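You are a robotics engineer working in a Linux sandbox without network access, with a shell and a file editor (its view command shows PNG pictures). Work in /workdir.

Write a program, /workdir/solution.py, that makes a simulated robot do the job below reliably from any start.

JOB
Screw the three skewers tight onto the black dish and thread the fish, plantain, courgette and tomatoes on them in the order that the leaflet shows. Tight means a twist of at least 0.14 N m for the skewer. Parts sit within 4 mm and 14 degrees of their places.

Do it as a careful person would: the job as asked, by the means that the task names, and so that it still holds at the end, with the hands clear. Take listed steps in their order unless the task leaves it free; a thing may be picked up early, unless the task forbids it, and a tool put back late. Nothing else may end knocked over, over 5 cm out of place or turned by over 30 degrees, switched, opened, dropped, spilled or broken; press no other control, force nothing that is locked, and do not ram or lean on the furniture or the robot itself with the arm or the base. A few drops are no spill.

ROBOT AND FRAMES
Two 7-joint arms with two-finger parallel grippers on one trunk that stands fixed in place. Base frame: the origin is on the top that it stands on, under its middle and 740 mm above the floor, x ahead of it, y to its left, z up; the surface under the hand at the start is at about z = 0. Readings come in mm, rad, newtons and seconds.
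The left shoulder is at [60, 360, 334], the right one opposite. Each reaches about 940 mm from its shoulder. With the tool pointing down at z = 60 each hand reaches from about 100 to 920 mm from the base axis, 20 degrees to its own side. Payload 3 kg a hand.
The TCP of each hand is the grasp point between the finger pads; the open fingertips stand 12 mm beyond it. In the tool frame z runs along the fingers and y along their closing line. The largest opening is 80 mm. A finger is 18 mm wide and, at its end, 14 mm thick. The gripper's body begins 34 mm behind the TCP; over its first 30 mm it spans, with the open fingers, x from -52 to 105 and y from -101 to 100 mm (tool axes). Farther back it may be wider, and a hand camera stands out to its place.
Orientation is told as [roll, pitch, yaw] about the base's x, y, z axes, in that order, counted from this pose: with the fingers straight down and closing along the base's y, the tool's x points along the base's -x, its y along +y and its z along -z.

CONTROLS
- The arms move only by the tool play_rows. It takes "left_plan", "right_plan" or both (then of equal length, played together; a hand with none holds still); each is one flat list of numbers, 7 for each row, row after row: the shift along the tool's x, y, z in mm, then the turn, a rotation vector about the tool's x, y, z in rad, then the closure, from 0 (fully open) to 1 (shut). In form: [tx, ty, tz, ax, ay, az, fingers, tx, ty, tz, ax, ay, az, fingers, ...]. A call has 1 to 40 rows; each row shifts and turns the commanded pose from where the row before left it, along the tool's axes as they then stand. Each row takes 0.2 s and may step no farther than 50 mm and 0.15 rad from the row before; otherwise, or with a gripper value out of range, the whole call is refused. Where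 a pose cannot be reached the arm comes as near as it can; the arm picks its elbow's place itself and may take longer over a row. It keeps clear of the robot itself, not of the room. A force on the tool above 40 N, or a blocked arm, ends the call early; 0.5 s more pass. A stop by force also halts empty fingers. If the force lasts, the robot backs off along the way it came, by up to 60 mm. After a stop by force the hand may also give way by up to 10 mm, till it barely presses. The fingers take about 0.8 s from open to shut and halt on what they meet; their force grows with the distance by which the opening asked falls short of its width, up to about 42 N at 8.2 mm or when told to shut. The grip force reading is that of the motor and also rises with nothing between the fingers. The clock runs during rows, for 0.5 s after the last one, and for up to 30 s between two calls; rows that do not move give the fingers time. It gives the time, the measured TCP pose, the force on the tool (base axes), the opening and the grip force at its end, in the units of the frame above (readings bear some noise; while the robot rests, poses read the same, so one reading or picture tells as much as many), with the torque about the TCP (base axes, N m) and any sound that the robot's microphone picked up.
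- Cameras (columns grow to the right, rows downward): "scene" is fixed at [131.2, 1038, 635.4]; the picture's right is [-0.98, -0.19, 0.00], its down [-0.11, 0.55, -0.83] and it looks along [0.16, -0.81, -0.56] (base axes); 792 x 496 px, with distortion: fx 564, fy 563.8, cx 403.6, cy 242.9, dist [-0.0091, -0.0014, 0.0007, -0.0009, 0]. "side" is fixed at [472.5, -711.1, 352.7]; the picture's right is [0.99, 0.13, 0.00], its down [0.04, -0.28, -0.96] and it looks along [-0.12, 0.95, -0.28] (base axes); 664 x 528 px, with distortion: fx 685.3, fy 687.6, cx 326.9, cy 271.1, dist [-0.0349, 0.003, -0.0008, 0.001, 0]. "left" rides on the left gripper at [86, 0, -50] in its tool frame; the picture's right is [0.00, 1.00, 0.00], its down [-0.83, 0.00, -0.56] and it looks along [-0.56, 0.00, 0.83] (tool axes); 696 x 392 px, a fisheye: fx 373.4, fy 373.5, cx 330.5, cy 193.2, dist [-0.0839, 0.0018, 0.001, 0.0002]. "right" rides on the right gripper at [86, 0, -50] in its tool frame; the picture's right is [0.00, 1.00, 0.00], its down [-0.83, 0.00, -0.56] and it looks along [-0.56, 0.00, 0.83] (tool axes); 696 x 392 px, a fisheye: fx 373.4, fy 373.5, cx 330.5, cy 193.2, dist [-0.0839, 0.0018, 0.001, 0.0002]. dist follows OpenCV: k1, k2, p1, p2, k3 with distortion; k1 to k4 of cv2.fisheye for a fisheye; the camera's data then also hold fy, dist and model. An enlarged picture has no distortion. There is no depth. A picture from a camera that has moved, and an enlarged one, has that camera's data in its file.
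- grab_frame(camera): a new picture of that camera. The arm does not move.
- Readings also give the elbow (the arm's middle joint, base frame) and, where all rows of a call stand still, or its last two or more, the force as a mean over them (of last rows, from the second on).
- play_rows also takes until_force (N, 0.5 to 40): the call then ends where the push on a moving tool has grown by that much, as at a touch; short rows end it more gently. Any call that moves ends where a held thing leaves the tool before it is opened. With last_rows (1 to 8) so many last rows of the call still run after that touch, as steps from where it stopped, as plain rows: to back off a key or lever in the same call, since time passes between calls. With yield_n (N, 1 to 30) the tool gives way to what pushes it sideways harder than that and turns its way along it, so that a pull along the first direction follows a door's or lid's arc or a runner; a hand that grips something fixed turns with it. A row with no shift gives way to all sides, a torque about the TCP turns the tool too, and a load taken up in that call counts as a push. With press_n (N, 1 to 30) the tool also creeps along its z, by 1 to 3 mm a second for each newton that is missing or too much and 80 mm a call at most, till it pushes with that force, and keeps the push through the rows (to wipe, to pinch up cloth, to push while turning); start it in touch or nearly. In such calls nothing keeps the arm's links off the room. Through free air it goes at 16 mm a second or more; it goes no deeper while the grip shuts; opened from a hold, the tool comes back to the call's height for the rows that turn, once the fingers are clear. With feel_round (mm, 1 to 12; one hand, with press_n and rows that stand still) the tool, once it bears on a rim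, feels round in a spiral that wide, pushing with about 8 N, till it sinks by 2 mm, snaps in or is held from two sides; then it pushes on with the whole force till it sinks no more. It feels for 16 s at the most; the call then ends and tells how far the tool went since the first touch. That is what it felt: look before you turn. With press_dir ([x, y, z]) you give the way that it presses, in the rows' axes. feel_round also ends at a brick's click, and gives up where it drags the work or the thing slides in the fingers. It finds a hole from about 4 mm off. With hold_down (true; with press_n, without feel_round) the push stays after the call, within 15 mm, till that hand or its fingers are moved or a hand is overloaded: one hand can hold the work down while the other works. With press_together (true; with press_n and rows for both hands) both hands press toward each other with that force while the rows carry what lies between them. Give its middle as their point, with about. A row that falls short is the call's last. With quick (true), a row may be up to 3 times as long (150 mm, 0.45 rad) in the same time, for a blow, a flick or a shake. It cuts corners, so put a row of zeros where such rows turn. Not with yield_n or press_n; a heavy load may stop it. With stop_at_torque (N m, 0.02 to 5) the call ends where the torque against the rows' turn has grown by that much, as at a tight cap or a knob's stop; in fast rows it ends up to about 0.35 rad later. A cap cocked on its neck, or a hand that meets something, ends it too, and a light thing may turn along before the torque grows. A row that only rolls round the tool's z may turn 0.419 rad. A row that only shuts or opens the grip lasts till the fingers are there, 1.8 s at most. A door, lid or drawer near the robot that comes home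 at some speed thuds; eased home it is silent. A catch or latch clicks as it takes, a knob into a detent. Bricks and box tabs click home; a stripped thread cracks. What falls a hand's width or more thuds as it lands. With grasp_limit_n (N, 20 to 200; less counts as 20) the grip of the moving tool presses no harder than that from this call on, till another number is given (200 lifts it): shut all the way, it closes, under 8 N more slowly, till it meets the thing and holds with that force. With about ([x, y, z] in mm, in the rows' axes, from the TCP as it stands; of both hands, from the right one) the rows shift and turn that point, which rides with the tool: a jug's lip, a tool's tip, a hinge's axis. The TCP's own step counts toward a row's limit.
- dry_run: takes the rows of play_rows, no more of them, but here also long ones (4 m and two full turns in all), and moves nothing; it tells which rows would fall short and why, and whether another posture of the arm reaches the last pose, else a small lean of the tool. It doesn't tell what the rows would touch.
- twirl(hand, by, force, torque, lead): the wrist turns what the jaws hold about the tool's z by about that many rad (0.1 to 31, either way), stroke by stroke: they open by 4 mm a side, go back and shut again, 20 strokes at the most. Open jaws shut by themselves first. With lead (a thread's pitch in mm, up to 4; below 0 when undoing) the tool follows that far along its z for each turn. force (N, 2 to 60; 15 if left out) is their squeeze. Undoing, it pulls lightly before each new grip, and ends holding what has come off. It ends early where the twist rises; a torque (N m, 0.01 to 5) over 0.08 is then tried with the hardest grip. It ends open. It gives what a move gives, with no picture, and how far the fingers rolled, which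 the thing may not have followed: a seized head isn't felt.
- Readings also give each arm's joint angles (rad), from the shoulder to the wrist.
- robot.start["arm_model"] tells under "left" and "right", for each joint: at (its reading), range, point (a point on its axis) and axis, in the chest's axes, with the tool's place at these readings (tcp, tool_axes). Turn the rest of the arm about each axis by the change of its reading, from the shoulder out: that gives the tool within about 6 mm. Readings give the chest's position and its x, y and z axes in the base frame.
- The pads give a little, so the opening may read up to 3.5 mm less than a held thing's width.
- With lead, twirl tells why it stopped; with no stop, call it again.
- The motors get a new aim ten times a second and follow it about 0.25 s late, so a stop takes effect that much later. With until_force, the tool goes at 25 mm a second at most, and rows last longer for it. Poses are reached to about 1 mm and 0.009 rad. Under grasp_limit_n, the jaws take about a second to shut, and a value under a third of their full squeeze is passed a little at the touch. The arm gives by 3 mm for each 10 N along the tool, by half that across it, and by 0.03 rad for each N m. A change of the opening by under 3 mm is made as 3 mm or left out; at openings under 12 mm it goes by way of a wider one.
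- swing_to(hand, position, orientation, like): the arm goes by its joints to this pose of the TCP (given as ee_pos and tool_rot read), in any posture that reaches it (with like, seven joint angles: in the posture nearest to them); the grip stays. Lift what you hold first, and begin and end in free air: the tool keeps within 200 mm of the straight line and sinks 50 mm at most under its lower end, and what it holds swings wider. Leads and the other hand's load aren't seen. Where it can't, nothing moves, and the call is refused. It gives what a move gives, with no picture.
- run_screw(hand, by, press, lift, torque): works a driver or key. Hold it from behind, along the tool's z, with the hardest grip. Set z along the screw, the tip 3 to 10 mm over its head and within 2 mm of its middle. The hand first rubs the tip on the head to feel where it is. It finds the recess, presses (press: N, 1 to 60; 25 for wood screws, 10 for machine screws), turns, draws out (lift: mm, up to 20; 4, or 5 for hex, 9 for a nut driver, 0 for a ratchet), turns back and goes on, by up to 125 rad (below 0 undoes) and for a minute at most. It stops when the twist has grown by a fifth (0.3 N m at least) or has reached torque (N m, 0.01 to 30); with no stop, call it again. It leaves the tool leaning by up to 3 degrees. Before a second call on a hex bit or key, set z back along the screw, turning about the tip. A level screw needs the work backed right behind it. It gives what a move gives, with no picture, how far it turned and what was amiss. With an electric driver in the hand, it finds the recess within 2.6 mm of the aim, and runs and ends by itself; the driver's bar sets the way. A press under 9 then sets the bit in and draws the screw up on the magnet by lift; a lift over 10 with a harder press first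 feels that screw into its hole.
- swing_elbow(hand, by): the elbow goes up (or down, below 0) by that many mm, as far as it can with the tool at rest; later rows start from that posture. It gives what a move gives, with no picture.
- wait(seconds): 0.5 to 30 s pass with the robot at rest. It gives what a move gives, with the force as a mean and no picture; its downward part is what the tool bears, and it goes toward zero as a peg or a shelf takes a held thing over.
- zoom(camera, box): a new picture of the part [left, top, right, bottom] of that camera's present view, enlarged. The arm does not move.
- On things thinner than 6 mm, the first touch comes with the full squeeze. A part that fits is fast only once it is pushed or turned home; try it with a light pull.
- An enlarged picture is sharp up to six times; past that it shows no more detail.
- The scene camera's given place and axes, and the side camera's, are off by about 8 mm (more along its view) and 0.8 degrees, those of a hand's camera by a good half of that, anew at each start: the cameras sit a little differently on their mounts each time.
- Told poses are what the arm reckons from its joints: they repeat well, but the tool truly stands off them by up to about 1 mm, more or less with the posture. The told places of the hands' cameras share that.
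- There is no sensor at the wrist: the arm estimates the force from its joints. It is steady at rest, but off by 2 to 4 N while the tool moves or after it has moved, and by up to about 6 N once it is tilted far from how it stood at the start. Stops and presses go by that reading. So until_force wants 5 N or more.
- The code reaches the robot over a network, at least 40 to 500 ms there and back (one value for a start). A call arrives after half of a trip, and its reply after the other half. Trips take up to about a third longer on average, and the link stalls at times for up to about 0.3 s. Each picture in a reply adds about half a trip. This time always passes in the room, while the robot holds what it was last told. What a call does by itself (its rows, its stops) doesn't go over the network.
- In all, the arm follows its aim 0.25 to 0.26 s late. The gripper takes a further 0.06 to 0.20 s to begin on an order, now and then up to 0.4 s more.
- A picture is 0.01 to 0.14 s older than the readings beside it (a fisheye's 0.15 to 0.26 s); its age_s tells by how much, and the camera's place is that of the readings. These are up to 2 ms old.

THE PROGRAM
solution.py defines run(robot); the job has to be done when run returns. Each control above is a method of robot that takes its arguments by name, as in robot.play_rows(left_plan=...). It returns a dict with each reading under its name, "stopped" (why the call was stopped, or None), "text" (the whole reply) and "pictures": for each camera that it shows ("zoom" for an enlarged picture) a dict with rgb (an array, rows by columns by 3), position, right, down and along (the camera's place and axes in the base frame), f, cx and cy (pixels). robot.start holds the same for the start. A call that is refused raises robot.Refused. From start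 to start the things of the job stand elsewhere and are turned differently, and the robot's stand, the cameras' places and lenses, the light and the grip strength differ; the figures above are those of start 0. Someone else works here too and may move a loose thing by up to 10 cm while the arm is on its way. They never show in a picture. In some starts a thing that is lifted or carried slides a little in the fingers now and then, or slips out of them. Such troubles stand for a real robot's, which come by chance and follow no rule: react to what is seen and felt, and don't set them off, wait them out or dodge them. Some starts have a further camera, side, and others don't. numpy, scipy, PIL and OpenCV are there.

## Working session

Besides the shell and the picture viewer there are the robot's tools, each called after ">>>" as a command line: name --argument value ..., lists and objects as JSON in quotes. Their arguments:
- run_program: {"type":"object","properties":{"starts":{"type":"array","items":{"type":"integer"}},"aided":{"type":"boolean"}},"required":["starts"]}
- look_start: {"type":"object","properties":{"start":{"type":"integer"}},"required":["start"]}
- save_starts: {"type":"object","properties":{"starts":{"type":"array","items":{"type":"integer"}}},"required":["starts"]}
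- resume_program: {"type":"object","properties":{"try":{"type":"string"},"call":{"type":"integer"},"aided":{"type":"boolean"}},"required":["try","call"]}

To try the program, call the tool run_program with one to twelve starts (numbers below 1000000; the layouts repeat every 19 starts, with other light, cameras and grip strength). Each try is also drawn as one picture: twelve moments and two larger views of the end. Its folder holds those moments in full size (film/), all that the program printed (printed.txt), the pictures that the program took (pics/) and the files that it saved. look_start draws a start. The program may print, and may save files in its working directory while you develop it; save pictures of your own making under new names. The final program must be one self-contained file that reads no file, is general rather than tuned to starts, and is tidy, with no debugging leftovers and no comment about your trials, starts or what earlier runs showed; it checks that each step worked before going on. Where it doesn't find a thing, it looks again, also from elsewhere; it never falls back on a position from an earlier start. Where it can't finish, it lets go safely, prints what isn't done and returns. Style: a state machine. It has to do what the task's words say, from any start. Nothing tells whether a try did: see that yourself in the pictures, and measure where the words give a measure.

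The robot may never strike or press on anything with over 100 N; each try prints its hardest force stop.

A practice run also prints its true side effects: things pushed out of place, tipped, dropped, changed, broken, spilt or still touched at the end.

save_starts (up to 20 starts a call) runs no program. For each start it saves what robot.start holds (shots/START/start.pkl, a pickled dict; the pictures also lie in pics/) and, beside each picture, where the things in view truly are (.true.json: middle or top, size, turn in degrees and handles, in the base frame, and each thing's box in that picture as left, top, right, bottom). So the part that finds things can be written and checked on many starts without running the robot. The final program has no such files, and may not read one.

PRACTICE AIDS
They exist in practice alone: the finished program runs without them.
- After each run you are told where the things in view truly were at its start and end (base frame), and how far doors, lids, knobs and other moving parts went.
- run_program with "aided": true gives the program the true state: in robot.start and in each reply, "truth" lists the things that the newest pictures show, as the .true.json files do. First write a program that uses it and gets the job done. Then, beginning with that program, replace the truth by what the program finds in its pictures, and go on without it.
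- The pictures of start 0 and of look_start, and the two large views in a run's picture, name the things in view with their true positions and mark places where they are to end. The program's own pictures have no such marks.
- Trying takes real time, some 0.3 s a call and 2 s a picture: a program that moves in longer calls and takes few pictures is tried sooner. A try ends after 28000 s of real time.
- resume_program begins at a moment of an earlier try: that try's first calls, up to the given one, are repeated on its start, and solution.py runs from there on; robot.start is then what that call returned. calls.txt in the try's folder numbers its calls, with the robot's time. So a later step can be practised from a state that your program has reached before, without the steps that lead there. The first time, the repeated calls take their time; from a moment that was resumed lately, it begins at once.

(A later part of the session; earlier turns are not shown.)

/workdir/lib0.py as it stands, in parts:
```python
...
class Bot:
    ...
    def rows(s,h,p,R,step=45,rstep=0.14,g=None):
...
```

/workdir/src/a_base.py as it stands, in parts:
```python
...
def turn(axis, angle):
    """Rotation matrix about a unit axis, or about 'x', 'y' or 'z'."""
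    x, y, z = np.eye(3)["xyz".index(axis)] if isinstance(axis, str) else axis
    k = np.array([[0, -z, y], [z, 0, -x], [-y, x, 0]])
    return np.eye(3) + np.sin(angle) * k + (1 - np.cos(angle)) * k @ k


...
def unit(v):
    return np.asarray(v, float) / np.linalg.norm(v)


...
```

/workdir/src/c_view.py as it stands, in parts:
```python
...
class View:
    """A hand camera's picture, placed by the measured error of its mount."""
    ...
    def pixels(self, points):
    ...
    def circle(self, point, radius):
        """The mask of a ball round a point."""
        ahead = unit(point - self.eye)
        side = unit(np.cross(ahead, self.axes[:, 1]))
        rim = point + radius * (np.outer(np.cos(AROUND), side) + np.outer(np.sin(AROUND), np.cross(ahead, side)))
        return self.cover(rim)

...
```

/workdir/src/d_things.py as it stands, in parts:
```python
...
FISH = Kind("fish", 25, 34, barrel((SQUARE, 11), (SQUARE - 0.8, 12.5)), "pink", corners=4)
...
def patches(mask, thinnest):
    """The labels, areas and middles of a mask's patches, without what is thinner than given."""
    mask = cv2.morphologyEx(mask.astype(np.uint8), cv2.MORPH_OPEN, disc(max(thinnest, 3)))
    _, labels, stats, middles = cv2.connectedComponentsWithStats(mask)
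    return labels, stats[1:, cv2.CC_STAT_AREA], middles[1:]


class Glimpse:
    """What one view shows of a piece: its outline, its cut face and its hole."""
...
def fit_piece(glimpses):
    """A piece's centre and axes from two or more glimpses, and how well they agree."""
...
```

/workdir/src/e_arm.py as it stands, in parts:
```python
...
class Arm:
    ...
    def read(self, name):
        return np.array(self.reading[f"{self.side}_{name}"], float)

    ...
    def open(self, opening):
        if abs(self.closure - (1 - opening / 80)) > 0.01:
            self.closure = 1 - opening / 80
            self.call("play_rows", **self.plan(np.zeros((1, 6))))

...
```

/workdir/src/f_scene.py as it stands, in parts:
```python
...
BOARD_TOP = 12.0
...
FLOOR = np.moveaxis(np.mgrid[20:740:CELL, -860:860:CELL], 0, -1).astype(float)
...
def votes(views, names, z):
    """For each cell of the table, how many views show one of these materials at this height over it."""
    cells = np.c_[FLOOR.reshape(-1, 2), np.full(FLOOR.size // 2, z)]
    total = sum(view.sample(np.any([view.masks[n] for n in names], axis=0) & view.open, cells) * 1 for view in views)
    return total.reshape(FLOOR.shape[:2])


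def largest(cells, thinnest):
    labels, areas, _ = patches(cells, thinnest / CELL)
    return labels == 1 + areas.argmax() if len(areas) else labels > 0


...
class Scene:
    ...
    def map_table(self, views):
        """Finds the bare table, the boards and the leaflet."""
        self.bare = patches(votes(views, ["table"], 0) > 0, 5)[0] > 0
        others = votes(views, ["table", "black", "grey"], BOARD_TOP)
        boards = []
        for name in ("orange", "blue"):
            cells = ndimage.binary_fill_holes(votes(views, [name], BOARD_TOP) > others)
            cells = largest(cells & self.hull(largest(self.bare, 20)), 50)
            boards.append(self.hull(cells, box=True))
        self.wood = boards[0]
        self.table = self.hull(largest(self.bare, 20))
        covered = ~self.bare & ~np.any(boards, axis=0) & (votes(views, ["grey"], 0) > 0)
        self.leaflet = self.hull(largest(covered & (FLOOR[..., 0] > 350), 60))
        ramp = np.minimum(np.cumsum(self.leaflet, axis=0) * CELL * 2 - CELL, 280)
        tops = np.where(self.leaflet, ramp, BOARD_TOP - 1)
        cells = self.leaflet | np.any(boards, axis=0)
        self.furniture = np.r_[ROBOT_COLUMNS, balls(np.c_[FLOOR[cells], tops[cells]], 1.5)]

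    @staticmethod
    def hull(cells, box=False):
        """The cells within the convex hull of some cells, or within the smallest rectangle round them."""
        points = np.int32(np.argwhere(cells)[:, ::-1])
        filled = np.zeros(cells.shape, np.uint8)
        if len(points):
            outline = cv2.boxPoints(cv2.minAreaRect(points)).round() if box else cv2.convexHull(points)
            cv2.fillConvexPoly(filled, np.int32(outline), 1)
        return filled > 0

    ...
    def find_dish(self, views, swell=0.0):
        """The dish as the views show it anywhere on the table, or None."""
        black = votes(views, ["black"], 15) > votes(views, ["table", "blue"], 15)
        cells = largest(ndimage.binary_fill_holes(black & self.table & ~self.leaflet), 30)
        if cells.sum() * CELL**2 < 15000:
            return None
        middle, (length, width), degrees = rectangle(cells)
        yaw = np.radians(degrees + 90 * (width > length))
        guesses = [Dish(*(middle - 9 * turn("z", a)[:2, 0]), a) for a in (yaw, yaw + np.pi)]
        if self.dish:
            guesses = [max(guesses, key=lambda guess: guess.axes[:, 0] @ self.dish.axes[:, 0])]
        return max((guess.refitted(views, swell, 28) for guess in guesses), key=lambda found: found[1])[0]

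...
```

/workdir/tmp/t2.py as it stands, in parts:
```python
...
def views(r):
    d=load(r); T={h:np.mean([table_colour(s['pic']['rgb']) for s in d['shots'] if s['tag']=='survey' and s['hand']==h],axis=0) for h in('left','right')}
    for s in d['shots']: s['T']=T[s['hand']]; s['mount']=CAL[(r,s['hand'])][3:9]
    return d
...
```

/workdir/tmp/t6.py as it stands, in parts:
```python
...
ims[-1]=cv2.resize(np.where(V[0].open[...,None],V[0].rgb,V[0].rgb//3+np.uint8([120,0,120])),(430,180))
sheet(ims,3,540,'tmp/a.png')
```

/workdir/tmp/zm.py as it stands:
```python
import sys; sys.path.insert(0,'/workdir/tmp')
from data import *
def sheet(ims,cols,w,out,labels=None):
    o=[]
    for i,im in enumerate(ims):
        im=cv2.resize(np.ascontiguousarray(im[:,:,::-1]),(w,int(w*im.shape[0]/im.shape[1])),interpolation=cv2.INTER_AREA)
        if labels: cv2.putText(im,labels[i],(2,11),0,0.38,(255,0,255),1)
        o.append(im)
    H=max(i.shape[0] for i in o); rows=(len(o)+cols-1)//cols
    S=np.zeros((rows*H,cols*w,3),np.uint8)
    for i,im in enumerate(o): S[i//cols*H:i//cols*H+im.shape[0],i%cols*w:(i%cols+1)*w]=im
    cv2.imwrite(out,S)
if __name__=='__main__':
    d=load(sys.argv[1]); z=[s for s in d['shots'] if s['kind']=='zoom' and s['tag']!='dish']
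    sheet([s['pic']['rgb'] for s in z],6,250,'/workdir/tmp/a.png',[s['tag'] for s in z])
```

```bash
cd /workdir; for r in 005 006 007 008; do echo "=== $r"; cat runs/${r}_*/solution.py | tail -32 | cut -c1-200; grep -v "^left_\|joint\|elbow\|chest" runs/${r}_*/printed.txt | cut -c1-220 | head -64; done 2>&1 | head -230
```

```text
=== 005
import sys; sys.path.insert(0,'/workdir')
from lib0 import *
def run(robot):
    b=Bot(robot)
    h='right'; b.g[h]=1.0
    def tr(r): print('   ',[(t['name'],t['centre'],t['yaw'],t['tilt'],t['foot_top_z']) for t in r.get('truth',[]) if t['name'] in('skewer','skewer dish') and t['centre'][1]>0])
    def txt(r): print('\n'.join(l for l in r['text'].split('\n') if not l.startswith(('left','chest','right_j','right_el'))))
    b.call('wait',seconds=0.5)
    r=b.call('play_rows',right_plan=[0,0,2,0,0,0,1]*10,until_force=6); txt(r)
    r=b.call('zoom',camera='side',box=[260,280,380,370]); tr(r)
    r=b.call('play_rows',right_plan=[0,0,0,0,0,0,1]*5,press_n=6); txt(r)
    r=b.call('zoom',camera='side',box=[260,280,380,370]); tr(r)
    for i in range(3):
        r=b.call('twirl',hand=h,by=31,force=30,torque=0.2,lead=1.0); txt(r); print(b.dt)
        r=b.call('zoom',camera='side',box=[260,280,380,370]); tr(r)
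time: 26.2
right_ee_pos: [351.1, 198.7, 148.9]
right_tool_rot: [0.0, 0.0, 0.0]
right_force: [-1.3, 0.6, 2.3]
right_ft_torque: [-0.14, -0.05, 0.06]
right_opening: 4.9
right_gripper_force: 41.9
stopped in row 8 (right hand): the force on the tool changed by as much as was asked; the commanded pose now lies on the row's line, as far along as the tool got
    [('skewer dish', [351.0, 189.0, 15.0], -87.0, 0, [0.0, 29.0]), ('skewer', [351.0, 198.0, 102.0], -85.0, 0, [29.0, 174.0])]
time: 28.1
right_ee_pos: [351.2, 199.1, 148.9]
right_tool_rot: [0.0, 0.0, 0.0]
right_force: [-1.4, 0.1, 4.5]
right_mean force: [-1.48, 0.08, 4.62]
right_ft_torque: [-0.17, -0.02, 0.07]
right_opening: 4.9
right_gripper_force: 41.8
    [('skewer dish', [351.0, 189.0, 15.0], -87.0, 0, [0.0, 29.0]), ('skewer', [351.0, 199.0, 102.0], -84.0, 0, [29.0, 174.0])]
time: 96.7
right_ee_pos: [350.3, 201.2, 142.4]
right_tool_rot: [-0.002, 0.001, -1.052]
right_force: [-0.4, -1.6, 0.2]
right_mean force: [-0.24, -1.82, 0.33]
right_ft_torque: [-0.05, -0.02, 0.03]
right_opening: 11.9
right_gripper_force: 0.1
fingers rolled: 16.93
strokes: 8
39.29188418388367
    [('skewer dish', [351.0, 189.0, 15.0], -87.0, 0, [0.0, 29.0]), ('skewer', [350.0, 201.0, 91.0], -11.0, 0, [19.0, 164.0])]
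time: 132.8
right_ee_pos: [349.9, 201.3, 142.2]
right_tool_rot: [0.0, -0.005, 1.18]
right_force: [-1.2, -0.9, 0.2]
right_mean force: [-1.22, -0.97, 0.16]
right_ft_torque: [-0.02, -0.03, 0.09]
right_opening: 11.9
right_gripper_force: 0.0
fingers rolled: 3.84
strokes: 4
stopped: it turns too hard, or the strokes slip, at about 0.14 N m
21.363250017166138
    [('skewer dish', [351.0, 189.0, 15.0], -87.0, 0, [0.0, 29.0]), ('skewer', [350.0, 201.0, 91.0], -125.0, 0, [18.0, 163.0])]
time: 159.5
right_ee_pos: [350.3, 201.0, 142.4]
right_tool_rot: [0.0, 0.0, 1.323]
right_force: [0.8, -2.1, -0.2]
right_mean force: [0.73, -2.2, -0.15]
right_ft_torque: [0.16, 0.29, 0.07]
right_opening: 11.9
right_gripper_force: 0.0
fingers rolled: 2.793
strokes: 4
stopped: it turns too hard, or the strokes slip, at about 0.14 N m
16.08494997024536
    [('skewer dish', [351.0, 189.0, 15.0], -87.0, 0, [0.0, 29.0]), ('skewer', [350.0, 201.0, 91.0], -130.0, 0, [18.0, 163.0])]
=== 006
import sys; sys.path.insert(0,'/workdir')
from lib0 import *
def run(robot):
    b=Bot(robot)
    h='right'
    def tr():
        r=b.call('zoom',camera='side',box=[260,280,380,370])
        print('   ',[(t['name'],t['centre'],t['yaw'],t['tilt'],t['foot_top_z']) for t in r.get('truth',[]) if t['name'] in('skewer','skewer dish') and t['centre'][1]>0])
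    def sh(tag,r): print(tag,r['time'],r['right_ee_pos'],r['right_tool_rot'],'F',r['right_force'],'T',r['right_ft_torque'],r['right_opening'],r['right_gripper_force'],(r['stopped'] or '')[:60])
    g=0.85
    for thr in (0.02,0.04,0.06,0.08,0.1):
        r=b.call('play_rows',right_plan=[0,0,0,0,0,0.04,g]*8,stop_at_torque=thr); sh(f'free+ {thr}',r)
        r=b.call('play_rows',right_plan=[0,0,0,0,0,-0.04,g]*3); sh(f'free- {thr}',r)
        r=b.call('play_rows',right_plan=[0,0,0,0,0,0.04,g]*2); sh(f'free+',r)
    r=b.call('play_rows',right_plan=[0,0,0,0,0,-0.14,g]*5); sh('back',r)
    for thr in (0.08,0.11,0.14,0.17,0.2,0.25):
        r=b.call('play_rows',right_plan=[0,0,0,0,0,0.04,g]*2); sh(f'free+',r)
        r=b.call('play_rows',right_plan=[0,0,0,0,0,0,1]); sh('shut',r)
        r=b.call('play_rows',right_plan=[0,0,0,0,0,0.02,1]*14,stop_at_torque=thr); sh(f'turn {thr}',r)
        r=b.call('wait',seconds=1); sh('wait',r)
        r=b.call('play_rows',right_plan=[0,0,0,0,0,0,g]); sh('open',r)
        tr()
free+ 0.02 160.9 [350.2, 201.0, 142.3] [0.002, 0.0, 1.272] F [-0.4, -0.2, -0.6] T [0.02, 0.14, 0.01] 11.9 0.0 stopped in row 3 (right hand): the torque grew by the amount
free- 0.02 162.2 [350.3, 201.0, 142.3] [0.0, 0.0, 1.393] F [-1.8, -0.3, -0.5] T [0.02, -0.06, 0.05] 11.9 0.1 
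free+ 163.2 [350.4, 200.8, 141.9] [0.0, 0.0, 1.316] F [-1.7, 0.0, -0.2] T [0.0, 0.05, 0.02] 11.9 0.1 
free+ 0.04 165.3 [350.6, 200.7, 142.1] [0.002, 0.0, 1.108] F [0.5, -1.2, -1.0] T [0.02, 0.26, 0.07] 11.9 0.1 stopped in row 7 (right hand): the torque grew by the amount
free- 0.04 166.6 [350.1, 200.9, 142.0] [0.002, 0.0, 1.229] F [-0.8, -0.4, -1.5] T [-0.08, 0.08, 0.05] 11.9 0.0 
free+ 167.7 [350.6, 200.6, 141.7] [0.002, 0.0, 1.145] F [-0.7, -1.8, 0.0] T [0.13, 0.11, 0.08] 11.9 0.0 
free+ 0.06 169.9 [350.7, 200.6, 141.6] [0.004, 0.0, 0.883] F [-0.1, -0.8, -1.5] T [-0.05, 0.09, 0.19] 11.9 0.0 stopped in row 8 (right hand): the torque grew by the amount
free- 0.06 171.2 [350.3, 200.7, 141.4] [0.003, 0.0, 1.003] F [-0.3, 0.3, -0.4] T [-0.08, 0.01, 0.16] 11.9 0.1 
free+ 172.4 [350.9, 200.4, 142.3] [0.003, 0.0, 0.923] F [-1.0, 0.5, 0.2] T [-0.12, 0.03, 0.18] 11.9 0.1 
free+ 0.08 174.7 [350.5, 200.6, 141.6] [0.005, 0.0, 0.606] F [-0.4, -2.0, -0.7] T [0.25, 0.0, 0.04] 11.9 0.2 
free- 0.08 175.9 [351.0, 200.4, 141.5] [0.006, 0.0, 0.723] F [-0.9, 0.0, -0.9] T [0.02, 0.0, 0.12] 11.9 0.1 
free+ 177.0 [350.8, 200.4, 141.2] [0.005, 0.0, 0.644] F [-0.3, -0.8, -2.0] T [0.08, 0.05, 0.04] 11.9 0.2 
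free+ 0.1 179.4 [350.3, 200.9, 141.6] [0.005, 0.0, 0.356] F [0.2, 0.1, 0.7] T [0.02, 0.15, 0.16] 11.9 0.1 stopped in row 8 (right hand): the torque grew by the amount
free- 0.1 180.7 [350.5, 200.7, 141.3] [0.005, 0.001, 0.477] F [-0.3, 1.0, -1.6] T [-0.09, 0.16, 0.14] 11.9 0.0 
free+ 181.8 [349.8, 201.0, 141.2] [0.005, 0.002, 0.398] F [0.0, -0.7, -0.4] T [0.06, 0.16, 0.09] 11.9 0.0 
back 183.5 [350.4, 200.5, 141.0] [0.004, 0.002, 1.098] F [-0.9, -0.9, -0.7] T [0.08, -0.03, -0.02] 11.9 0.1 
free+ 184.6 [350.5, 200.4, 141.9] [0.003, 0.002, 1.021] F [-1.1, -0.4, -0.3] T [0.11, -0.1, 0.09] 11.9 0.0 
shut 185.7 [350.1, 200.6, 142.0] [0.003, 0.002, 1.021] F [-1.9, 0.9, 0.3] T [0.06, -0.08, 0.11] 4.9 41.7 
turn 0.08 186.7 [350.1, 200.6, 142.0] [0.002, 0.002, 1.017] F [-2.2, 0.0, 0.2] T [0.05, -0.2, 0.08] 4.9 42.1 stopped in row 2 (right hand): the torque grew by the amount
wait 188.4 [350.1, 200.6, 142.0] [0.002, 0.001, 1.019] F [-1.8, -0.1, 0.2] T [0.04, -0.19, 0.14] 4.9 42.6 
open 189.4 [350.1, 200.6, 141.9] [0.002, 0.001, 1.019] F [-1.6, -0.3, 0.0] T [0.05, -0.18, 0.11] 11.9 0.0 
    [('skewer dish', [351.0, 189.0, 15.0], -87.0, 0, [0.0, 29.0]), ('skewer', [351.0, 201.0, 91.0], -130.0, 0, [18.0, 163.0])]
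free+ 190.8 [349.8, 200.9, 141.8] [0.002, 0.002, 0.941] F [-1.2, 0.0, -0.1] T [-0.05, -0.1, 0.08] 11.9 0.1 
shut 192.0 [350.0, 200.8, 141.8] [0.002, 0.002, 0.942] F [-1.0, -0.1, 0.0] T [-0.05, -0.1, 0.09] 4.9 41.6 
turn 0.11 193.0 [350.0, 200.8, 141.8] [0.0, 0.002, 0.937] F [0.6, -0.2, 0.7] T [-0.05, -0.02, 0.05] 4.9 42.1 stopped in row 2 (right hand): the torque grew by the amount
wait 194.7 [350.0, 200.8, 141.8] [0.0, 0.002, 0.937] F [0.5, -0.1, 0.7] T [-0.06, -0.02, 0.09] 4.9 41.5 
open 195.8 [350.0, 200.8, 141.7] [0.0, 0.002, 0.937] F [0.4, -0.1, 0.5] T [-0.05, -0.01, 0.07] 11.9 0.1 
    [('skewer dish', [351.0, 189.0, 15.0], -87.0, 0, [0.0, 29.0]), ('skewer', [351.0, 201.0, 91.0], -130.0, 0, [18.0, 163.0])]
free+ 197.1 [350.3, 200.6, 141.5] [0.002, 0.002, 0.857] F [0.5, -1.7, -1.3] T [0.09, 0.03, 0.09] 11.9 0.0 
shut 198.2 [350.1, 200.7, 141.5] [0.002, 0.001, 0.859] F [-0.2, -0.7, -1.0] T [0.07, 0.01, 0.08] 4.9 41.8 
turn 0.14 200.3 [349.9, 200.7, 141.5] [0.0, 0.002, 0.786] F [-1.2, -1.0, -1.5] T [0.1, -0.09, 0.05] 4.9 41.8 stopped in row 5 (right hand): the torque grew by the amount
wait 201.9 [349.9, 200.7, 141.5] [0.0, 0.002, 0.787] F [-1.3, -1.0, -1.4] T [0.1, -0.1, 0.1] 4.9 42.1 
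open 203.0 [349.9, 200.7, 141.4] [0.0, 0.002, 0.787] F [-1.3, -1.0, -1.5] T [0.1, -0.1, 0.12] 11.9 0.0 
    [('skewer dish', [351.0, 189.0, 15.0], -87.0, 0, [0.0, 29.0]), ('skewer', [351.0, 201.0, 91.0], -130.0, 0, [18.0, 163.0])]
free+ 204.3 [349.7, 200.8, 141.3] [0.0, 0.002, 0.706] F [-1.0, -1.1, -0.9] T [0.11, -0.08, 0.15] 11.9 0.0 
shut 205.5 [349.8, 200.7, 141.4] [0.0, 0.002, 0.707] F [-0.8, -1.2, -1.0] T [0.09, -0.08, 0.11] 4.9 41.9 
turn 0.17 207.2 [349.8, 200.8, 141.4] [0.0, 0.002, 0.663] F [-0.7, -0.6, -0.6] T [0.07, -0.02, 0.03] 4.9 42.4 stopped in row 4 (right hand): the torque grew by the amount
wait 208.9 [349.8, 200.8, 141.4] [0.0, 0.002, 0.665] F [-0.7, -0.6, -0.6] T [0.07, -0.03, 0.06] 4.9 42.2 
open 210.0 [349.9, 200.8, 141.3] [0.0, 0.002, 0.665] F [-0.6, -0.7, -0.7] T [0.07, -0.02, 0.1] 11.9 0.0 
    [('skewer dish', [351.0, 189.0, 15.0], -87.0, 0, [0.0, 29.0]), ('skewer', [351.0, 201.0, 91.0], -131.0, 0, [18.0, 163.0])]
free+ 211.3 [349.9, 200.7, 140.9] [0.0, 0.002, 0.582] F [-0.3, 0.9, -0.8] T [-0.09, 0.04, 0.06] 11.9 0.0 
shut 212.4 [350.0, 200.7, 140.9] [0.0, 0.002, 0.582] F [-0.3, 1.1, -0.6] T [-0.09, 0.04, 0.07] 4.9 42.6 
turn 0.2 215.2 [350.0, 200.8, 140.9] [0.0, 0.002, 0.503] F [-1.3, 0.2, 0.1] T [0.01, -0.07, 0.08] 4.9 41.8 stopped in row 5 (right hand): the torque grew by the amount
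wait 216.8 [350.0, 200.8, 140.9] [0.0, 0.002, 0.504] F [-1.1, 0.2, 0.3] T [0.0, -0.07, 0.15] 4.9 41.8 
open 218.1 [349.9, 200.8, 140.9] [0.0, 0.002, 0.504] F [-1.2, 0.1, 0.1] T [0.0, -0.07, 0.14] 11.9 0.0 
    [('skewer dish', [351.0, 189.0, 15.0], -87.0, 0, [0.0, 29.0]), ('skewer', [351.0, 201.0, 91.0], -131.0, 0, [18.0, 163.0])]
free+ 219.4 [350.4, 200.5, 140.7] [0.0, 0.002, 0.43] F [-2.0, 1.0, 0.1] T [-0.1, -0.12, 0.09] 11.9 0.0 
shut 220.5 [350.3, 200.7, 140.7] [0.0, 0.002, 0.421] F [-1.4, 1.9, 0.7] T [-0.05, -0.02, 0.1] 4.9 42.2 
turn 0.25 225.2 [350.2, 200.9, 140.7] [0.0, 0.0, 0.148] F [-1.3, 0.3, -1.6] T [-0.04, 0.03, 0.1] 4.9 42.2 
wait 226.8 [350.2, 200.9, 140.7] [0.0, 0.0, 0.147] F [-1.6, 0.4, -1.6] T [-0.04, 0.03, 0.02] 4.9 42.0 
open 227.9 [350.1, 200.9, 140.6] [0.0, 0.0, 0.147] F [-1.6, 0.5, -1.7] T [-0.04, 0.02, 0.0] 11.9 0.0 
    [('skewer dish', [351.0, 189.0, 15.0], -87.0, 0, [0.0, 29.0]), ('skewer', [351.0, 201.0, 91.0], -131.0, 0, [18.0, 163.0])]
=== 007
import sys; sys.path.insert(0,'/workdir')
from lib0 import *
def run(robot):
    b=Bot(robot)
    h='right'
    def tr():
        r=b.call('zoom',camera='side',box=[260,280,380,370])
        print('   ',[(t['name'],t['centre'],t['yaw'],t['tilt'],t['foot_top_z']) for t in r.get('truth',[]) if t['name'] in('skewer','skewer dish') and t['centre'][1]>0])
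    def sh(tag,r): print(tag,r['time'],r['right_ee_pos'],r['right_tool_rot'],'F',r['right_force'],'T',r['right_ft_torque'],r['right_opening'],r['right_gripper_force'],(r['stopped'] or '')[:90])
    g=0.85
    b.call('zoom',camera='side',box=[200,130,420,370])
    for st,n,q in ((0.14,8,False),(0.41,4,False),(1.2,1,True)):
        r=b.call('play_rows',right_plan=[0,0,0,0,0,0,1]); sh('shut',r)
        r=b.call('play_rows',right_plan=[0,0,0,0,0,min(st,0.45),1]*n,quick=q); sh(f'turn {st}',r)
        r=b.call('play_rows',right_plan=[0,0,0,0,0,0,g]); sh('open',r)
        r=b.call('play_rows',right_plan=[0,0,0,0,0,-min(st,0.45),g]*n,quick=q); sh(f'back',r)
        tr()
    for lim in (20,25):
      for f in (12,18,24,30,36):
        r=b.call('play_rows',right_plan=[0,0,0,0,0,0,1]*3,grasp_limit_n=lim); sh('shut',r); z0=r['right_ee_pos'][2]
        r=b.call('play_rows',right_plan=[0,0,1,0,0,0,1]*12,until_force=f); sh(f'push {lim} {f}',r)
        r=b.call('wait',seconds=0.5); sh('wait',r)
        dz=z0-r['right_ee_pos'][2]
        r=b.call('play_rows',right_plan=[0,0,-f*.3,0,0,0,1]+[0,0,0,0,0,0,g]); sh('open',r)
        b.g[h]=g
        b.move(h,[350.3,201,146],rpy(0,0,1.3))
    b.move(h,[350.3,201,200],rpy(0,0,1.3))
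    b.move(h,[400,-60,200],rpy(0,0,0),g=0.5)
    b.call('zoom',camera='side',box=[170,60,430,330])
    b.move(h,[400,-60,200],rpy(0,0,1.57),g=0.5)
    b.call('zoom',camera='side',box=[200,60,460,330])
shut 161.1 [350.3, 201.0, 142.5] [0.0, 0.0, 1.323] F [0.6, -2.2, -0.1] T [0.17, 0.28, 0.08] 4.9 42.2 
turn 0.14 163.3 [350.1, 201.2, 142.5] [0.0, -0.004, 0.204] F [-1.1, 0.6, 0.0] T [-0.11, 0.27, 0.14] 4.9 42.3 
open 164.9 [350.2, 201.2, 142.5] [0.0, -0.002, 0.202] F [-0.1, 0.5, -0.1] T [-0.09, 0.27, -0.01] 11.9 0.1 
back 167.2 [350.2, 201.1, 142.3] [-0.003, -0.002, 1.328] F [-1.2, -1.9, -0.1] T [0.19, 0.03, -0.03] 11.9 0.1 
    [('skewer dish', [351.0, 189.0, 15.0], -87.0, 0, [0.0, 29.0]), ('skewer', [350.0, 201.0, 91.0], -130.0, 0, [18.0, 163.0])]
shut 168.8 [350.3, 201.0, 142.0] [-0.002, -0.002, 1.325] F [-1.8, -1.8, -0.3] T [0.2, 0.05, -0.04] 4.9 42.3 
turn 0.41 170.3 [350.5, 201.3, 142.1] [0.0, -0.002, -0.319] F [-1.7, -2.6, -0.3] T [0.21, 0.11, 0.13] 4.9 42.2 
open 171.4 [350.6, 201.2, 142.1] [0.0, -0.002, -0.319] F [0.0, -1.8, -0.8] T [0.19, 0.13, 0.1] 11.9 0.1 
back 172.9 [350.2, 201.0, 142.3] [-0.004, -0.002, 1.328] F [-0.6, -1.4, -0.3] T [0.13, 0.03, 0.0] 11.9 0.1 
    [('skewer dish', [351.0, 189.0, 15.0], -87.0, 0, [0.0, 29.0]), ('skewer', [350.0, 201.0, 91.0], -130.0, 0, [18.0, 163.0])]
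shut 174.2 [350.2, 201.0, 142.2] [-0.003, -0.002, 1.319] F [-0.8, -1.5, -0.3] T [0.16, -0.01, 0.01] 4.9 42.3 
turn 1.2 175.1 [350.5, 201.5, 142.2] [0.0, -0.002, 0.876] F [-0.2, -0.5, 1.7] T [-0.07, 0.15, 0.15] 4.9 42.2 
open 176.2 [350.5, 201.4, 142.1] [0.0, -0.002, 0.876] F [-0.1, 0.2, 1.1] T [-0.02, 0.13, 0.1] 11.9 0.0 
back 177.0 [350.1, 201.6, 142.2] [-0.002, -0.002, 1.33] F [0.1, -1.4, -0.5] T [0.12, 0.07, 0.03] 11.9 0.2 
    [('skewer dish', [351.0, 189.0, 15.0], -87.0, 0, [0.0, 29.0]), ('skewer', [350.0, 201.0, 91.0], -130.0, 0, [18.0, 163.0])]
shut 179.0 [350.2, 201.3, 143.1] [0.0, -0.002, 1.323] F [0.7, -1.9, 0.5] T [0.13, 0.03, -0.01] 4.9 22.2 
push 20 12 180.9 [350.3, 201.4, 143.1] [0.0, -0.002, 1.323] F [0.4, -1.9, 0.3] T [0.08, 0.09, -0.01] 4.9 21.7 stopped in row 6 (right hand): the force on the tool changed by as much as was asked; the 
wait 182.1 [350.3, 201.4, 143.1] [0.0, -0.002, 1.323] F [0.1, -1.8, 0.1] T [0.09, 0.1, -0.02] 4.9 22.0 
open 183.8 [350.5, 200.7, 146.6] [0.0, -0.004, 1.323] F [-1.7, -0.4, 0.0] T [0.03, -0.07, -0.04] 11.9 0.1 
move right t 184.7 [350.2, 201.8, 146.6] [-0.005, 0.005, 1.299] F [-1.7, -0.2, 0.8] T [0.02, -0.14, -0.03] op 11.9 gf 0.0 stop None pics [] dt 0.3
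shut 186.4 [350.2, 201.8, 146.5] [-0.004, 0.005, 1.3] F [-1.4, -0.3, 0.9] T [0.03, -0.11, -0.03] 4.9 20.9 
push 20 18 188.9 [350.3, 201.9, 146.5] [-0.004, 0.004, 1.3] F [-2.0, -1.0, 1.8] T [0.09, -0.09, -0.02] 4.9 21.7 stopped in row 9 (right hand): the force on the tool changed by as much as was asked; the 
wait 190.0 [350.3, 201.9, 146.5] [-0.004, 0.004, 1.3] F [-2.0, -1.1, 1.1] T [0.09, -0.08, -0.03] 4.9 21.2 
open 191.3 [350.2, 201.8, 151.2] [-0.003, 0.001, 1.299] F [-1.9, 1.0, -1.3] T [-0.19, -0.1, -0.01] 11.9 0.1 
move right t 192.2 [350.6, 200.8, 146.5] [0.003, 0.007, 1.298] F [-1.5, 0.9, -0.9] T [-0.12, -0.06, 0.07] op 11.9 gf 0.1 stop None pics [] dt 0.3
shut 193.9 [350.3, 201.0, 146.7] [0.004, 0.005, 1.3] F [-3.1, 0.7, -1.4] T [-0.05, -0.08, 0.08] 4.9 18.6 
push 20 24 197.0 [349.9, 200.8, 145.2] [0.002, 0.0, 1.301] F [-0.7, 0.0, -1.4] T [0.07, 0.01, 0.09] 4.9 17.1 stopped in row 12 (right hand): the force on the tool changed by as much as was asked; the
wait 198.2 [349.8, 200.8, 145.2] [0.002, 0.0, 1.301] F [-0.5, -0.6, -1.5] T [0.02, 0.03, 0.08] 4.9 17.8 
open 200.0 [349.8, 200.6, 153.3] [0.002, 0.0, 1.301] F [-1.7, -1.1, 0.4] T [0.14, -0.05, 0.02] 11.9 0.0 
move right t 200.8 [350.3, 200.8, 146.0] [0.002, 0.0, 1.301] F [0.8, -1.0, 0.9] T [0.06, 0.19, 0.01] op 11.9 gf 0.0 stop None pics [] dt 0.7
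shut 202.7 [349.9, 201.0, 146.1] [0.002, 0.0, 1.301] F [-1.3, -0.7, 0.1] T [0.11, 0.2, 0.03] 4.9 21.4 
push 20 30 205.8 [350.4, 202.1, 144.1] [0.0, -0.005, 1.3] F [-5.6, -9.7, 20.7] T [0.25, 0.17, 0.02] 4.9 20.9 
wait 207.0 [350.5, 202.1, 144.0] [-0.002, -0.005, 1.3] F [-5.7, -8.4, 19.8] T [0.18, 0.19, 0.02] 4.9 21.0 
open 208.7 [350.2, 200.5, 143.1] [0.002, 0.002, 1.3] F [-0.6, -1.8, 0.2] T [0.18, 0.04, 0.03] 11.9 0.0 
move right t 209.6 [350.6, 201.9, 145.9] [0.002, 0.002, 1.3] F [-1.2, -0.8, -0.7] T [0.04, -0.06, -0.02] op 11.9 gf 0.0 stop None pics [] dt 0.4
shut 211.3 [350.4, 201.9, 145.8] [0.002, 0.002, 1.3] F [-2.1, -0.6, -0.4] T [0.07, -0.09, 0.0] 4.9 22.0 
push 20 36 214.4 [350.5, 202.1, 145.8] [-0.002, -0.002, 1.3] F [-6.6, -7.0, 21.6] T [-0.09, -0.06, 0.0] 4.9 21.1 
wait 215.6 [350.5, 202.1, 145.8] [-0.002, -0.002, 1.3] F [-6.5, -6.8, 21.5] T [-0.07, -0.07, 0.01] 4.9 21.1 
open 217.3 [350.6, 201.1, 144.3] [-0.002, -0.004, 1.3] F [-1.6, 0.1, -0.4] T [-0.02, -0.14, 0.03] 11.9 0.1 
move right t 218.2 [350.8, 201.2, 146.2] [0.001, 0.004, 1.3] F [-0.4, -1.6, -1.2] T [0.2, -0.08, -0.05] op 11.9 gf 0.0 stop None pics [] dt 0.4
shut 220.4 [350.5, 201.4, 146.3] [0.001, 0.004, 1.3] F [-0.6, -1.5, -1.2] T [0.2, -0.08, -0.05] 4.9 25.3 
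push 25 12 222.4 [350.5, 201.4, 146.3] [0.001, 0.004, 1.3] F [-0.4, -1.9, -0.9] T [0.19, -0.06, -0.07] 4.9 25.3 stopped in row 7 (right hand): the force on the tool changed by as much as was asked; the 
wait 223.5 [350.5, 201.5, 146.3] [0.001, 0.004, 1.3] F [-0.5, -1.9, -1.1] T [0.19, -0.05, -0.07] 4.9 24.9 
open 224.8 [350.5, 201.4, 150.1] [0.001, 0.002, 1.3] F [-0.9, -0.9, -0.7] T [0.2, -0.04, -0.07] 11.9 0.0 
move right t 225.8 [350.4, 200.9, 146.1] [0.001, 0.004, 1.3] F [-1.3, -0.7, -1.4] T [0.09, -0.06, -0.1] op 11.9 gf 0.1 stop None pics [] dt 0.4
shut 227.5 [350.3, 201.1, 146.1] [0.0, 0.004, 1.302] F [-1.5, -0.6, -1.3] T [0.1, -0.08, -0.1] 4.9 24.9 
push 25 18 229.9 [350.3, 201.2, 146.1] [0.0, 0.002, 1.302] F [-1.3, -1.6, -0.8] T [0.09, -0.04, -0.09] 4.9 25.4 stopped in row 9 (right hand): the force on the tool changed by as much as was asked; the 
wait 231.1 [350.3, 201.2, 146.1] [0.0, 0.002, 1.302] F [-1.3, -1.6, -1.3] T [0.09, -0.03, -0.1] 4.9 25.0 
open 232.3 [350.4, 201.0, 151.4] [0.0, 0.0, 1.302] F [-0.4, -1.4, -0.5] T [0.23, 0.06, -0.02] 11.9 0.0 
move right t 233.2 [350.2, 200.9, 145.8] [0.002, 0.002, 1.302] F [0.4, -1.7, 1.4] T [0.22, 0.16, 0.06] op 11.9 gf 0.1 stop None pics [] dt 0.4
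shut 234.9 [350.1, 200.9, 145.8] [0.0, 0.002, 1.302] F [0.4, -1.6, 1.5] T [0.22, 0.17, 0.07] 4.9 25.3 
```

```bash
cd /workdir; export OMP_NUM_THREADS=1; python - <<'E'
import re
s=open('src/f_scene.py').read()
a=s.index('        self.bare = patches(votes(views, ["table"], 0) > 0, 5)[0] > 0'); b=s.index('        ramp = ')
s=s[:a]+'''        self.bare = patches(votes(views, ["table"], 0) > 0, 5)[0] > 0
        self.table = self.hull(largest(self.bare, 20), box=True)
        boards = [self.hull(self.showing(views, name, BOARD_TOP), box=True) for name in ("orange", "blue")]
        self.wood = boards[0]
        covered = self.table & ~np.any([self.bare, self.showing(views, "black", 15), *boards], axis=0)
        covered = ndimage.binary_opening(covered & (FLOOR[..., 0] > 400), np.ones((15, 15)))
        self.leaflet = self.hull(largest(covered, 20))
'''+s[b:]
s=s.replace('''    @staticmethod
    def hull(''','''    def showing(self, views, name, z):
        """The largest stretch of the table where most views show this material at this height."""
        others = [other for other in ("table", "black", "grey", "blue") if other != name]
        cells = ndimage.binary_fill_holes(votes(views, [name], z) > votes(views, others, z))
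        return largest(cells & self.table, 50)

    @staticmethod
    def hull(''')
s=s.replace('''        black = votes(views, ["black"], 15) > votes(views, ["table", "blue"], 15)
        cells = largest(ndimage.binary_fill_holes(black & self.table & ~self.leaflet), 30)
''','''        cells = self.showing(views, "black", 15)
''')
open('src/f_scene.py','w').write(s)
E
cd /workdir; PYTHONPATH=tmp:src python tmp/t6.py; cat tmp/t4.py
```

```text
from t2 import views,glob,sheet,sys
from d_things import *
import time
K={'fish':FISH,'plan':PLANTAIN,'cour':COURGETTE,'cher':TOMATO}
def draw(g,c,A):
    im=g.view.rgb.copy()
    for o,col in((g.outline,(255,0,255)),(g.face,(0,255,255))):
        if o: 
            for u in o.pixels: cv2.circle(im,tuple(int(a) for a in u),3,col,-1)
    if g.hole is not None: cv2.circle(im,tuple(int(a) for a in g.view.pixels(g.view.eye+g.hole*100)[0]),6,(0,255,255),-1)
    cv2.polylines(im,[cv2.convexHull(np.int32(g.view.pixels(g.kind.body@A.T+c)))],True,(255,255,255),1)
    cv2.polylines(im,[np.int32(g.view.pixels([c,c+A[:,2]*g.kind.height/2]))],False,(255,255,0),2)
    return im
if __name__=='__main__':
  st={};bad=[];lab=[]
  for r in sorted(glob.glob('runs/01[45]_*')):
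    d=views(r)
    for t in d['truth']:
        k=K.get(t['name'][:4]); S=[s for s in d['shots'] if s['kind']=='zoom' and s['tag']==t['name']+' %d %d'%tuple(t['centre'][:2])]
        if not k or len(S)<2: continue
        t0=time.time(); G=[Glimpse(View(s['pic'],s['R'],s['mount'],s['T']),k,np.array(t['centre'])+[2,-2,1]) for s in S]
        if not all(g.found for g in G): print('notfound',r,t); continue
        c,A,q=fit_piece(G); tilt=np.degrees(np.arccos(A[2,2])); tt=min(t['tilt'],180-t['tilt'])
        dy=0
        if k.corners and not t['tilt']: p=360/k.corners; dy=(np.degrees(np.arctan2(A[1,0],A[0,0]))-t['yaw']+p/2)%p-p/2
        e=c-t['centre']; st.setdefault(k.name,[]).append([*e,tilt-tt,dy,q,time.time()-t0])
        if abs(e).max()>2.5 or abs(tilt-tt)>6 or abs(dy)>4 or q<0.65:
            print(r[-2:],k.name,t['centre'],e.round(1),'tilt %.0f/%d dy %.0f q %.2f'%(tilt,tt,dy,q)); bad+=[draw(g,c,A) for g in G]; lab+=[r[-2:]+str(t['centre'])]*2
  for k,v in st.items(): print(k,len(v),np.mean(v,0).round(2),np.std(v,0).round(2))
  if bad: sheet(bad[:24],6,280,'tmp/a.png',lab)Traceback (most recent call last):
  File "/workdir/tmp/t6.py", line 1, in <module>
    from t2 import views,glob,sheet,sys,CAL
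  File "/workdir/tmp/t2.py", line 2, in <module>
    from zm import *
  File "/workdir/tmp/zm.py", line 2, in <module>
    from data import *
  File "/workdir/tmp/data.py", line 2, in <module>
    import pickle,cv2,numpy as np,glob
ModuleNotFoundError: No module named 'cv2'
```

View /workdir/tmp/a.png

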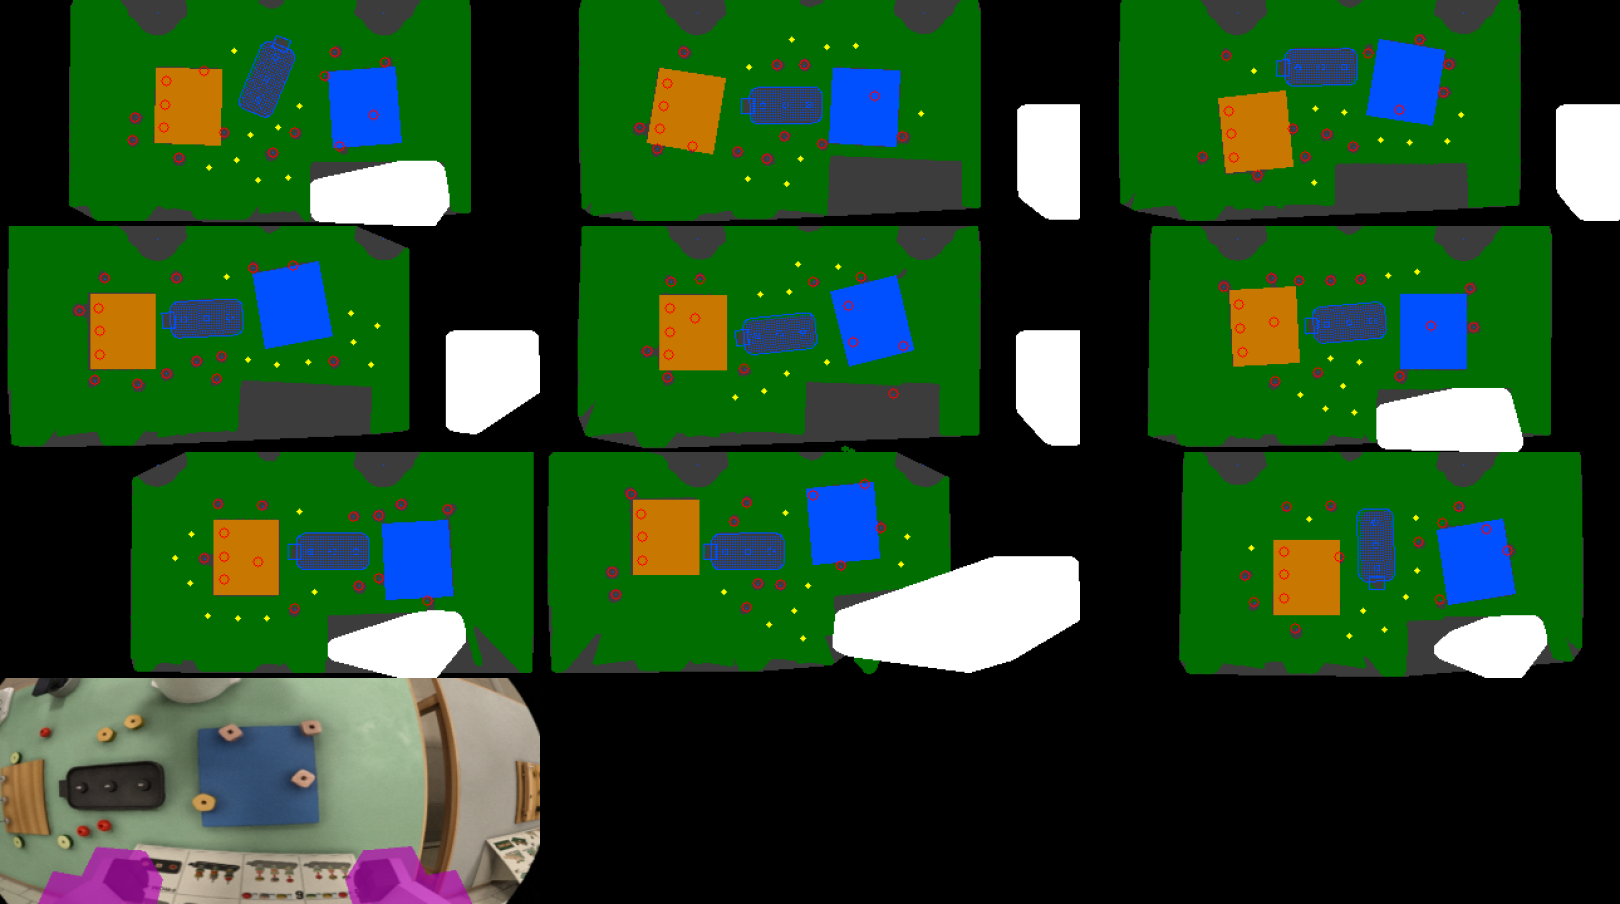

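```bash
cd /workdir; export OMP_NUM_THREADS=1; sed -i 's/sheet(ims,3,540/sheet(ims[:-1],3,400/' tmp/t6.py; python tmp/t6.py
```

```text
20 dish [-1.02 -0.41 -0.  ] 15 err 1.8 t 0.4 12623
21 dish [-0.33 -0.28  6.27] 15 err 2.1 t 0.4 12706
22 dish [0.29 0.44 6.28] 15 err 2.6 t 0.4 12236
26 dish [-0.52 -0.5   6.29] 15 err 2.2 t 0.4 12617
27 dish [-0.95 -1.72  6.27] 15 err 3.2 t 0.4 12933
30 dish [-0.39 -1.19  6.29] 15 err 2.7 t 0.4 12279
32 dish [ 0.72 -1.15  6.29] 15 err 2.1 t 0.4 12572
36 dish [-0.44 -0.01  6.3 ] 15 err 3.0 t 0.4 13566
37 dish [ 1.23 -0.83  6.28] 15 err 2.9 t 0.4 12693
38 dish [-0.51 -1.36  6.28] 15 err 2.2 t 0.4 14182
```

View /workdir/tmp/a.png

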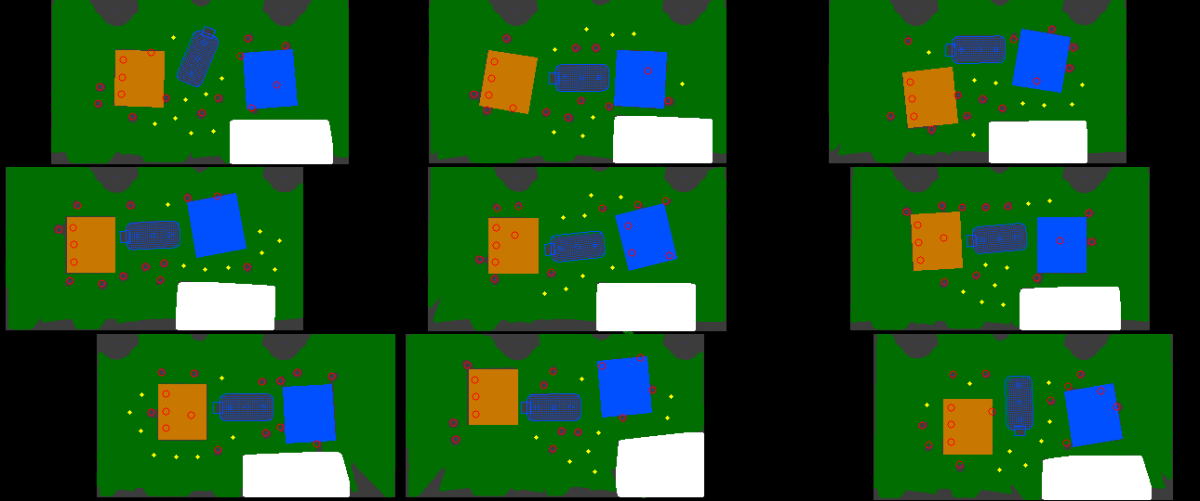

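```bash
cd /workdir; export OMP_NUM_THREADS=1; cat > tmp/t7.py <<'E'
from t2 import views,glob,sheet,sys
from d_things import *
import pickle
ims=[];lab=[];rows=[]
for r in sorted(glob.glob('runs/01[45]_*')):
    d=views(r)
    for t in d['truth']:
        S=[s for s in d['shots'] if s['kind']=='zoom' and s['tag']==t['name']+' %d %d'%tuple(t['centre'][:2])]
        if t['name'][:4]!='fish' or len(S)<2: continue
        G=[Glimpse(View(s['pic'],s['R'],s['mount'],s['T']),FISH,np.array(t['centre'])+[2,-2,1]) for s in S]
        c,A,q=fit_piece(G)
        ny=turn('z',np.radians(t['yaw']))@[0,-1,0]
        for g in G:
            v=g.view; im=v.rgb.copy(); txt=''
            for k in range(4):
                B=A@turn('z',k*np.pi/2); n=-B[:,1]; inc=n@unit(v.eye-c-16.5*n)
                if inc>0.15:
                    P=c+np.array([(x,-16.8,z) for x in np.linspace(-9,9,7) for z in np.linspace(-7,7,5)])@B.T
                    u=v.pixels(P).round().astype(int); pink=v.masks['fish'][u[:,1],u[:,0]].mean()
                    col=v.rgb[u[:,1],u[:,0]].mean(0)/d['shots'][0]['T']*0+v.rgb[u[:,1],u[:,0]].mean(0)/S[0]['T']; col/=col.sum()
                    skin=n@ny>0.7 if not t['tilt'] else None
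                    rows.append((skin,inc,pink,col[0]-col[1],col[2]))
                    for a in u[::2]: cv2.circle(im,tuple(map(int,a)),3,(0,255,255) if skin else (255,255,0),-1)
                    if skin: txt='S'
            if txt: ims.append(im[150:550,150:550]); lab.append(r[-2:])
for sk in (True,False,None):
    print(sk); print(' '.join('(%.2f %.2f | %.2f %.2f)'%x[1:] for x in sorted([x for x in rows if x[0] is sk or (x[0] is not None and sk is not None and bool(x[0])==sk)],key=lambda x:x[1])))
sheet(ims[:16],8,190,'tmp/a.png',lab)
E
python tmp/t7.py
```

```text
True
(0.21 0.00 | -0.02 0.33) (0.22 0.00 | -0.08 0.54) (0.24 0.00 | -0.03 0.34) (0.26 0.00 | -0.09 0.53) (0.34 0.00 | -0.14 0.60) (0.34 0.00 | -0.05 0.33) (0.40 0.00 | -0.09 0.54)
False
(0.16 0.91 | 0.09 0.37) (0.20 1.00 | 0.11 0.29) (0.25 1.00 | 0.12 0.35) (0.25 1.00 | 0.10 0.30) (0.28 1.00 | 0.13 0.31) (0.28 1.00 | 0.11 0.28) (0.30 1.00 | 0.11 0.29) (0.30 1.00 | 0.11 0.35) (0.31 1.00 | 0.13 0.27) (0.35 1.00 | 0.11 0.35) (0.35 1.00 | 0.13 0.27) (0.36 1.00 | 0.14 0.27) (0.37 1.00 | 0.15 0.31) (0.38 0.97 | 0.11 0.30) (0.41 1.00 | 0.15 0.28) (0.42 1.00 | 0.15 0.32) (0.42 1.00 | 0.14 0.33) (0.44 1.00 | 0.14 0.27) (0.44 1.00 | 0.13 0.33) (0.44 1.00 | 0.12 0.28) (0.44 1.00 | 0.14 0.32) (0.48 1.00 | 0.13 0.29) (0.57 1.00 | 0.14 0.28)
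None
(0.15 0.83 | 0.12 0.29) (0.16 0.97 | 0.10 0.32) (0.17 0.91 | 0.09 0.31) (0.20 1.00 | 0.12 0.29) (0.27 0.97 | 0.12 0.32) (0.28 1.00 | 0.13 0.32) (0.29 0.00 | -0.04 0.35) (0.31 0.97 | 0.11 0.28) (0.33 0.00 | -0.04 0.49) (0.40 1.00 | 0.15 0.28) (0.42 1.00 | 0.15 0.31) (0.61 1.00 | 0.14 0.29) (0.75 1.00 | 0.15 0.28) (0.84 1.00 | 0.15 0.30) (0.87 1.00 | 0.16 0.28) (0.93 1.00 | 0.05 0.36) (0.93 1.00 | 0.16 0.29) (0.98 1.00 | 0.13 0.30) (0.99 1.00 | 0.13 0.30) (0.99 1.00 | 0.05 0.35)
```

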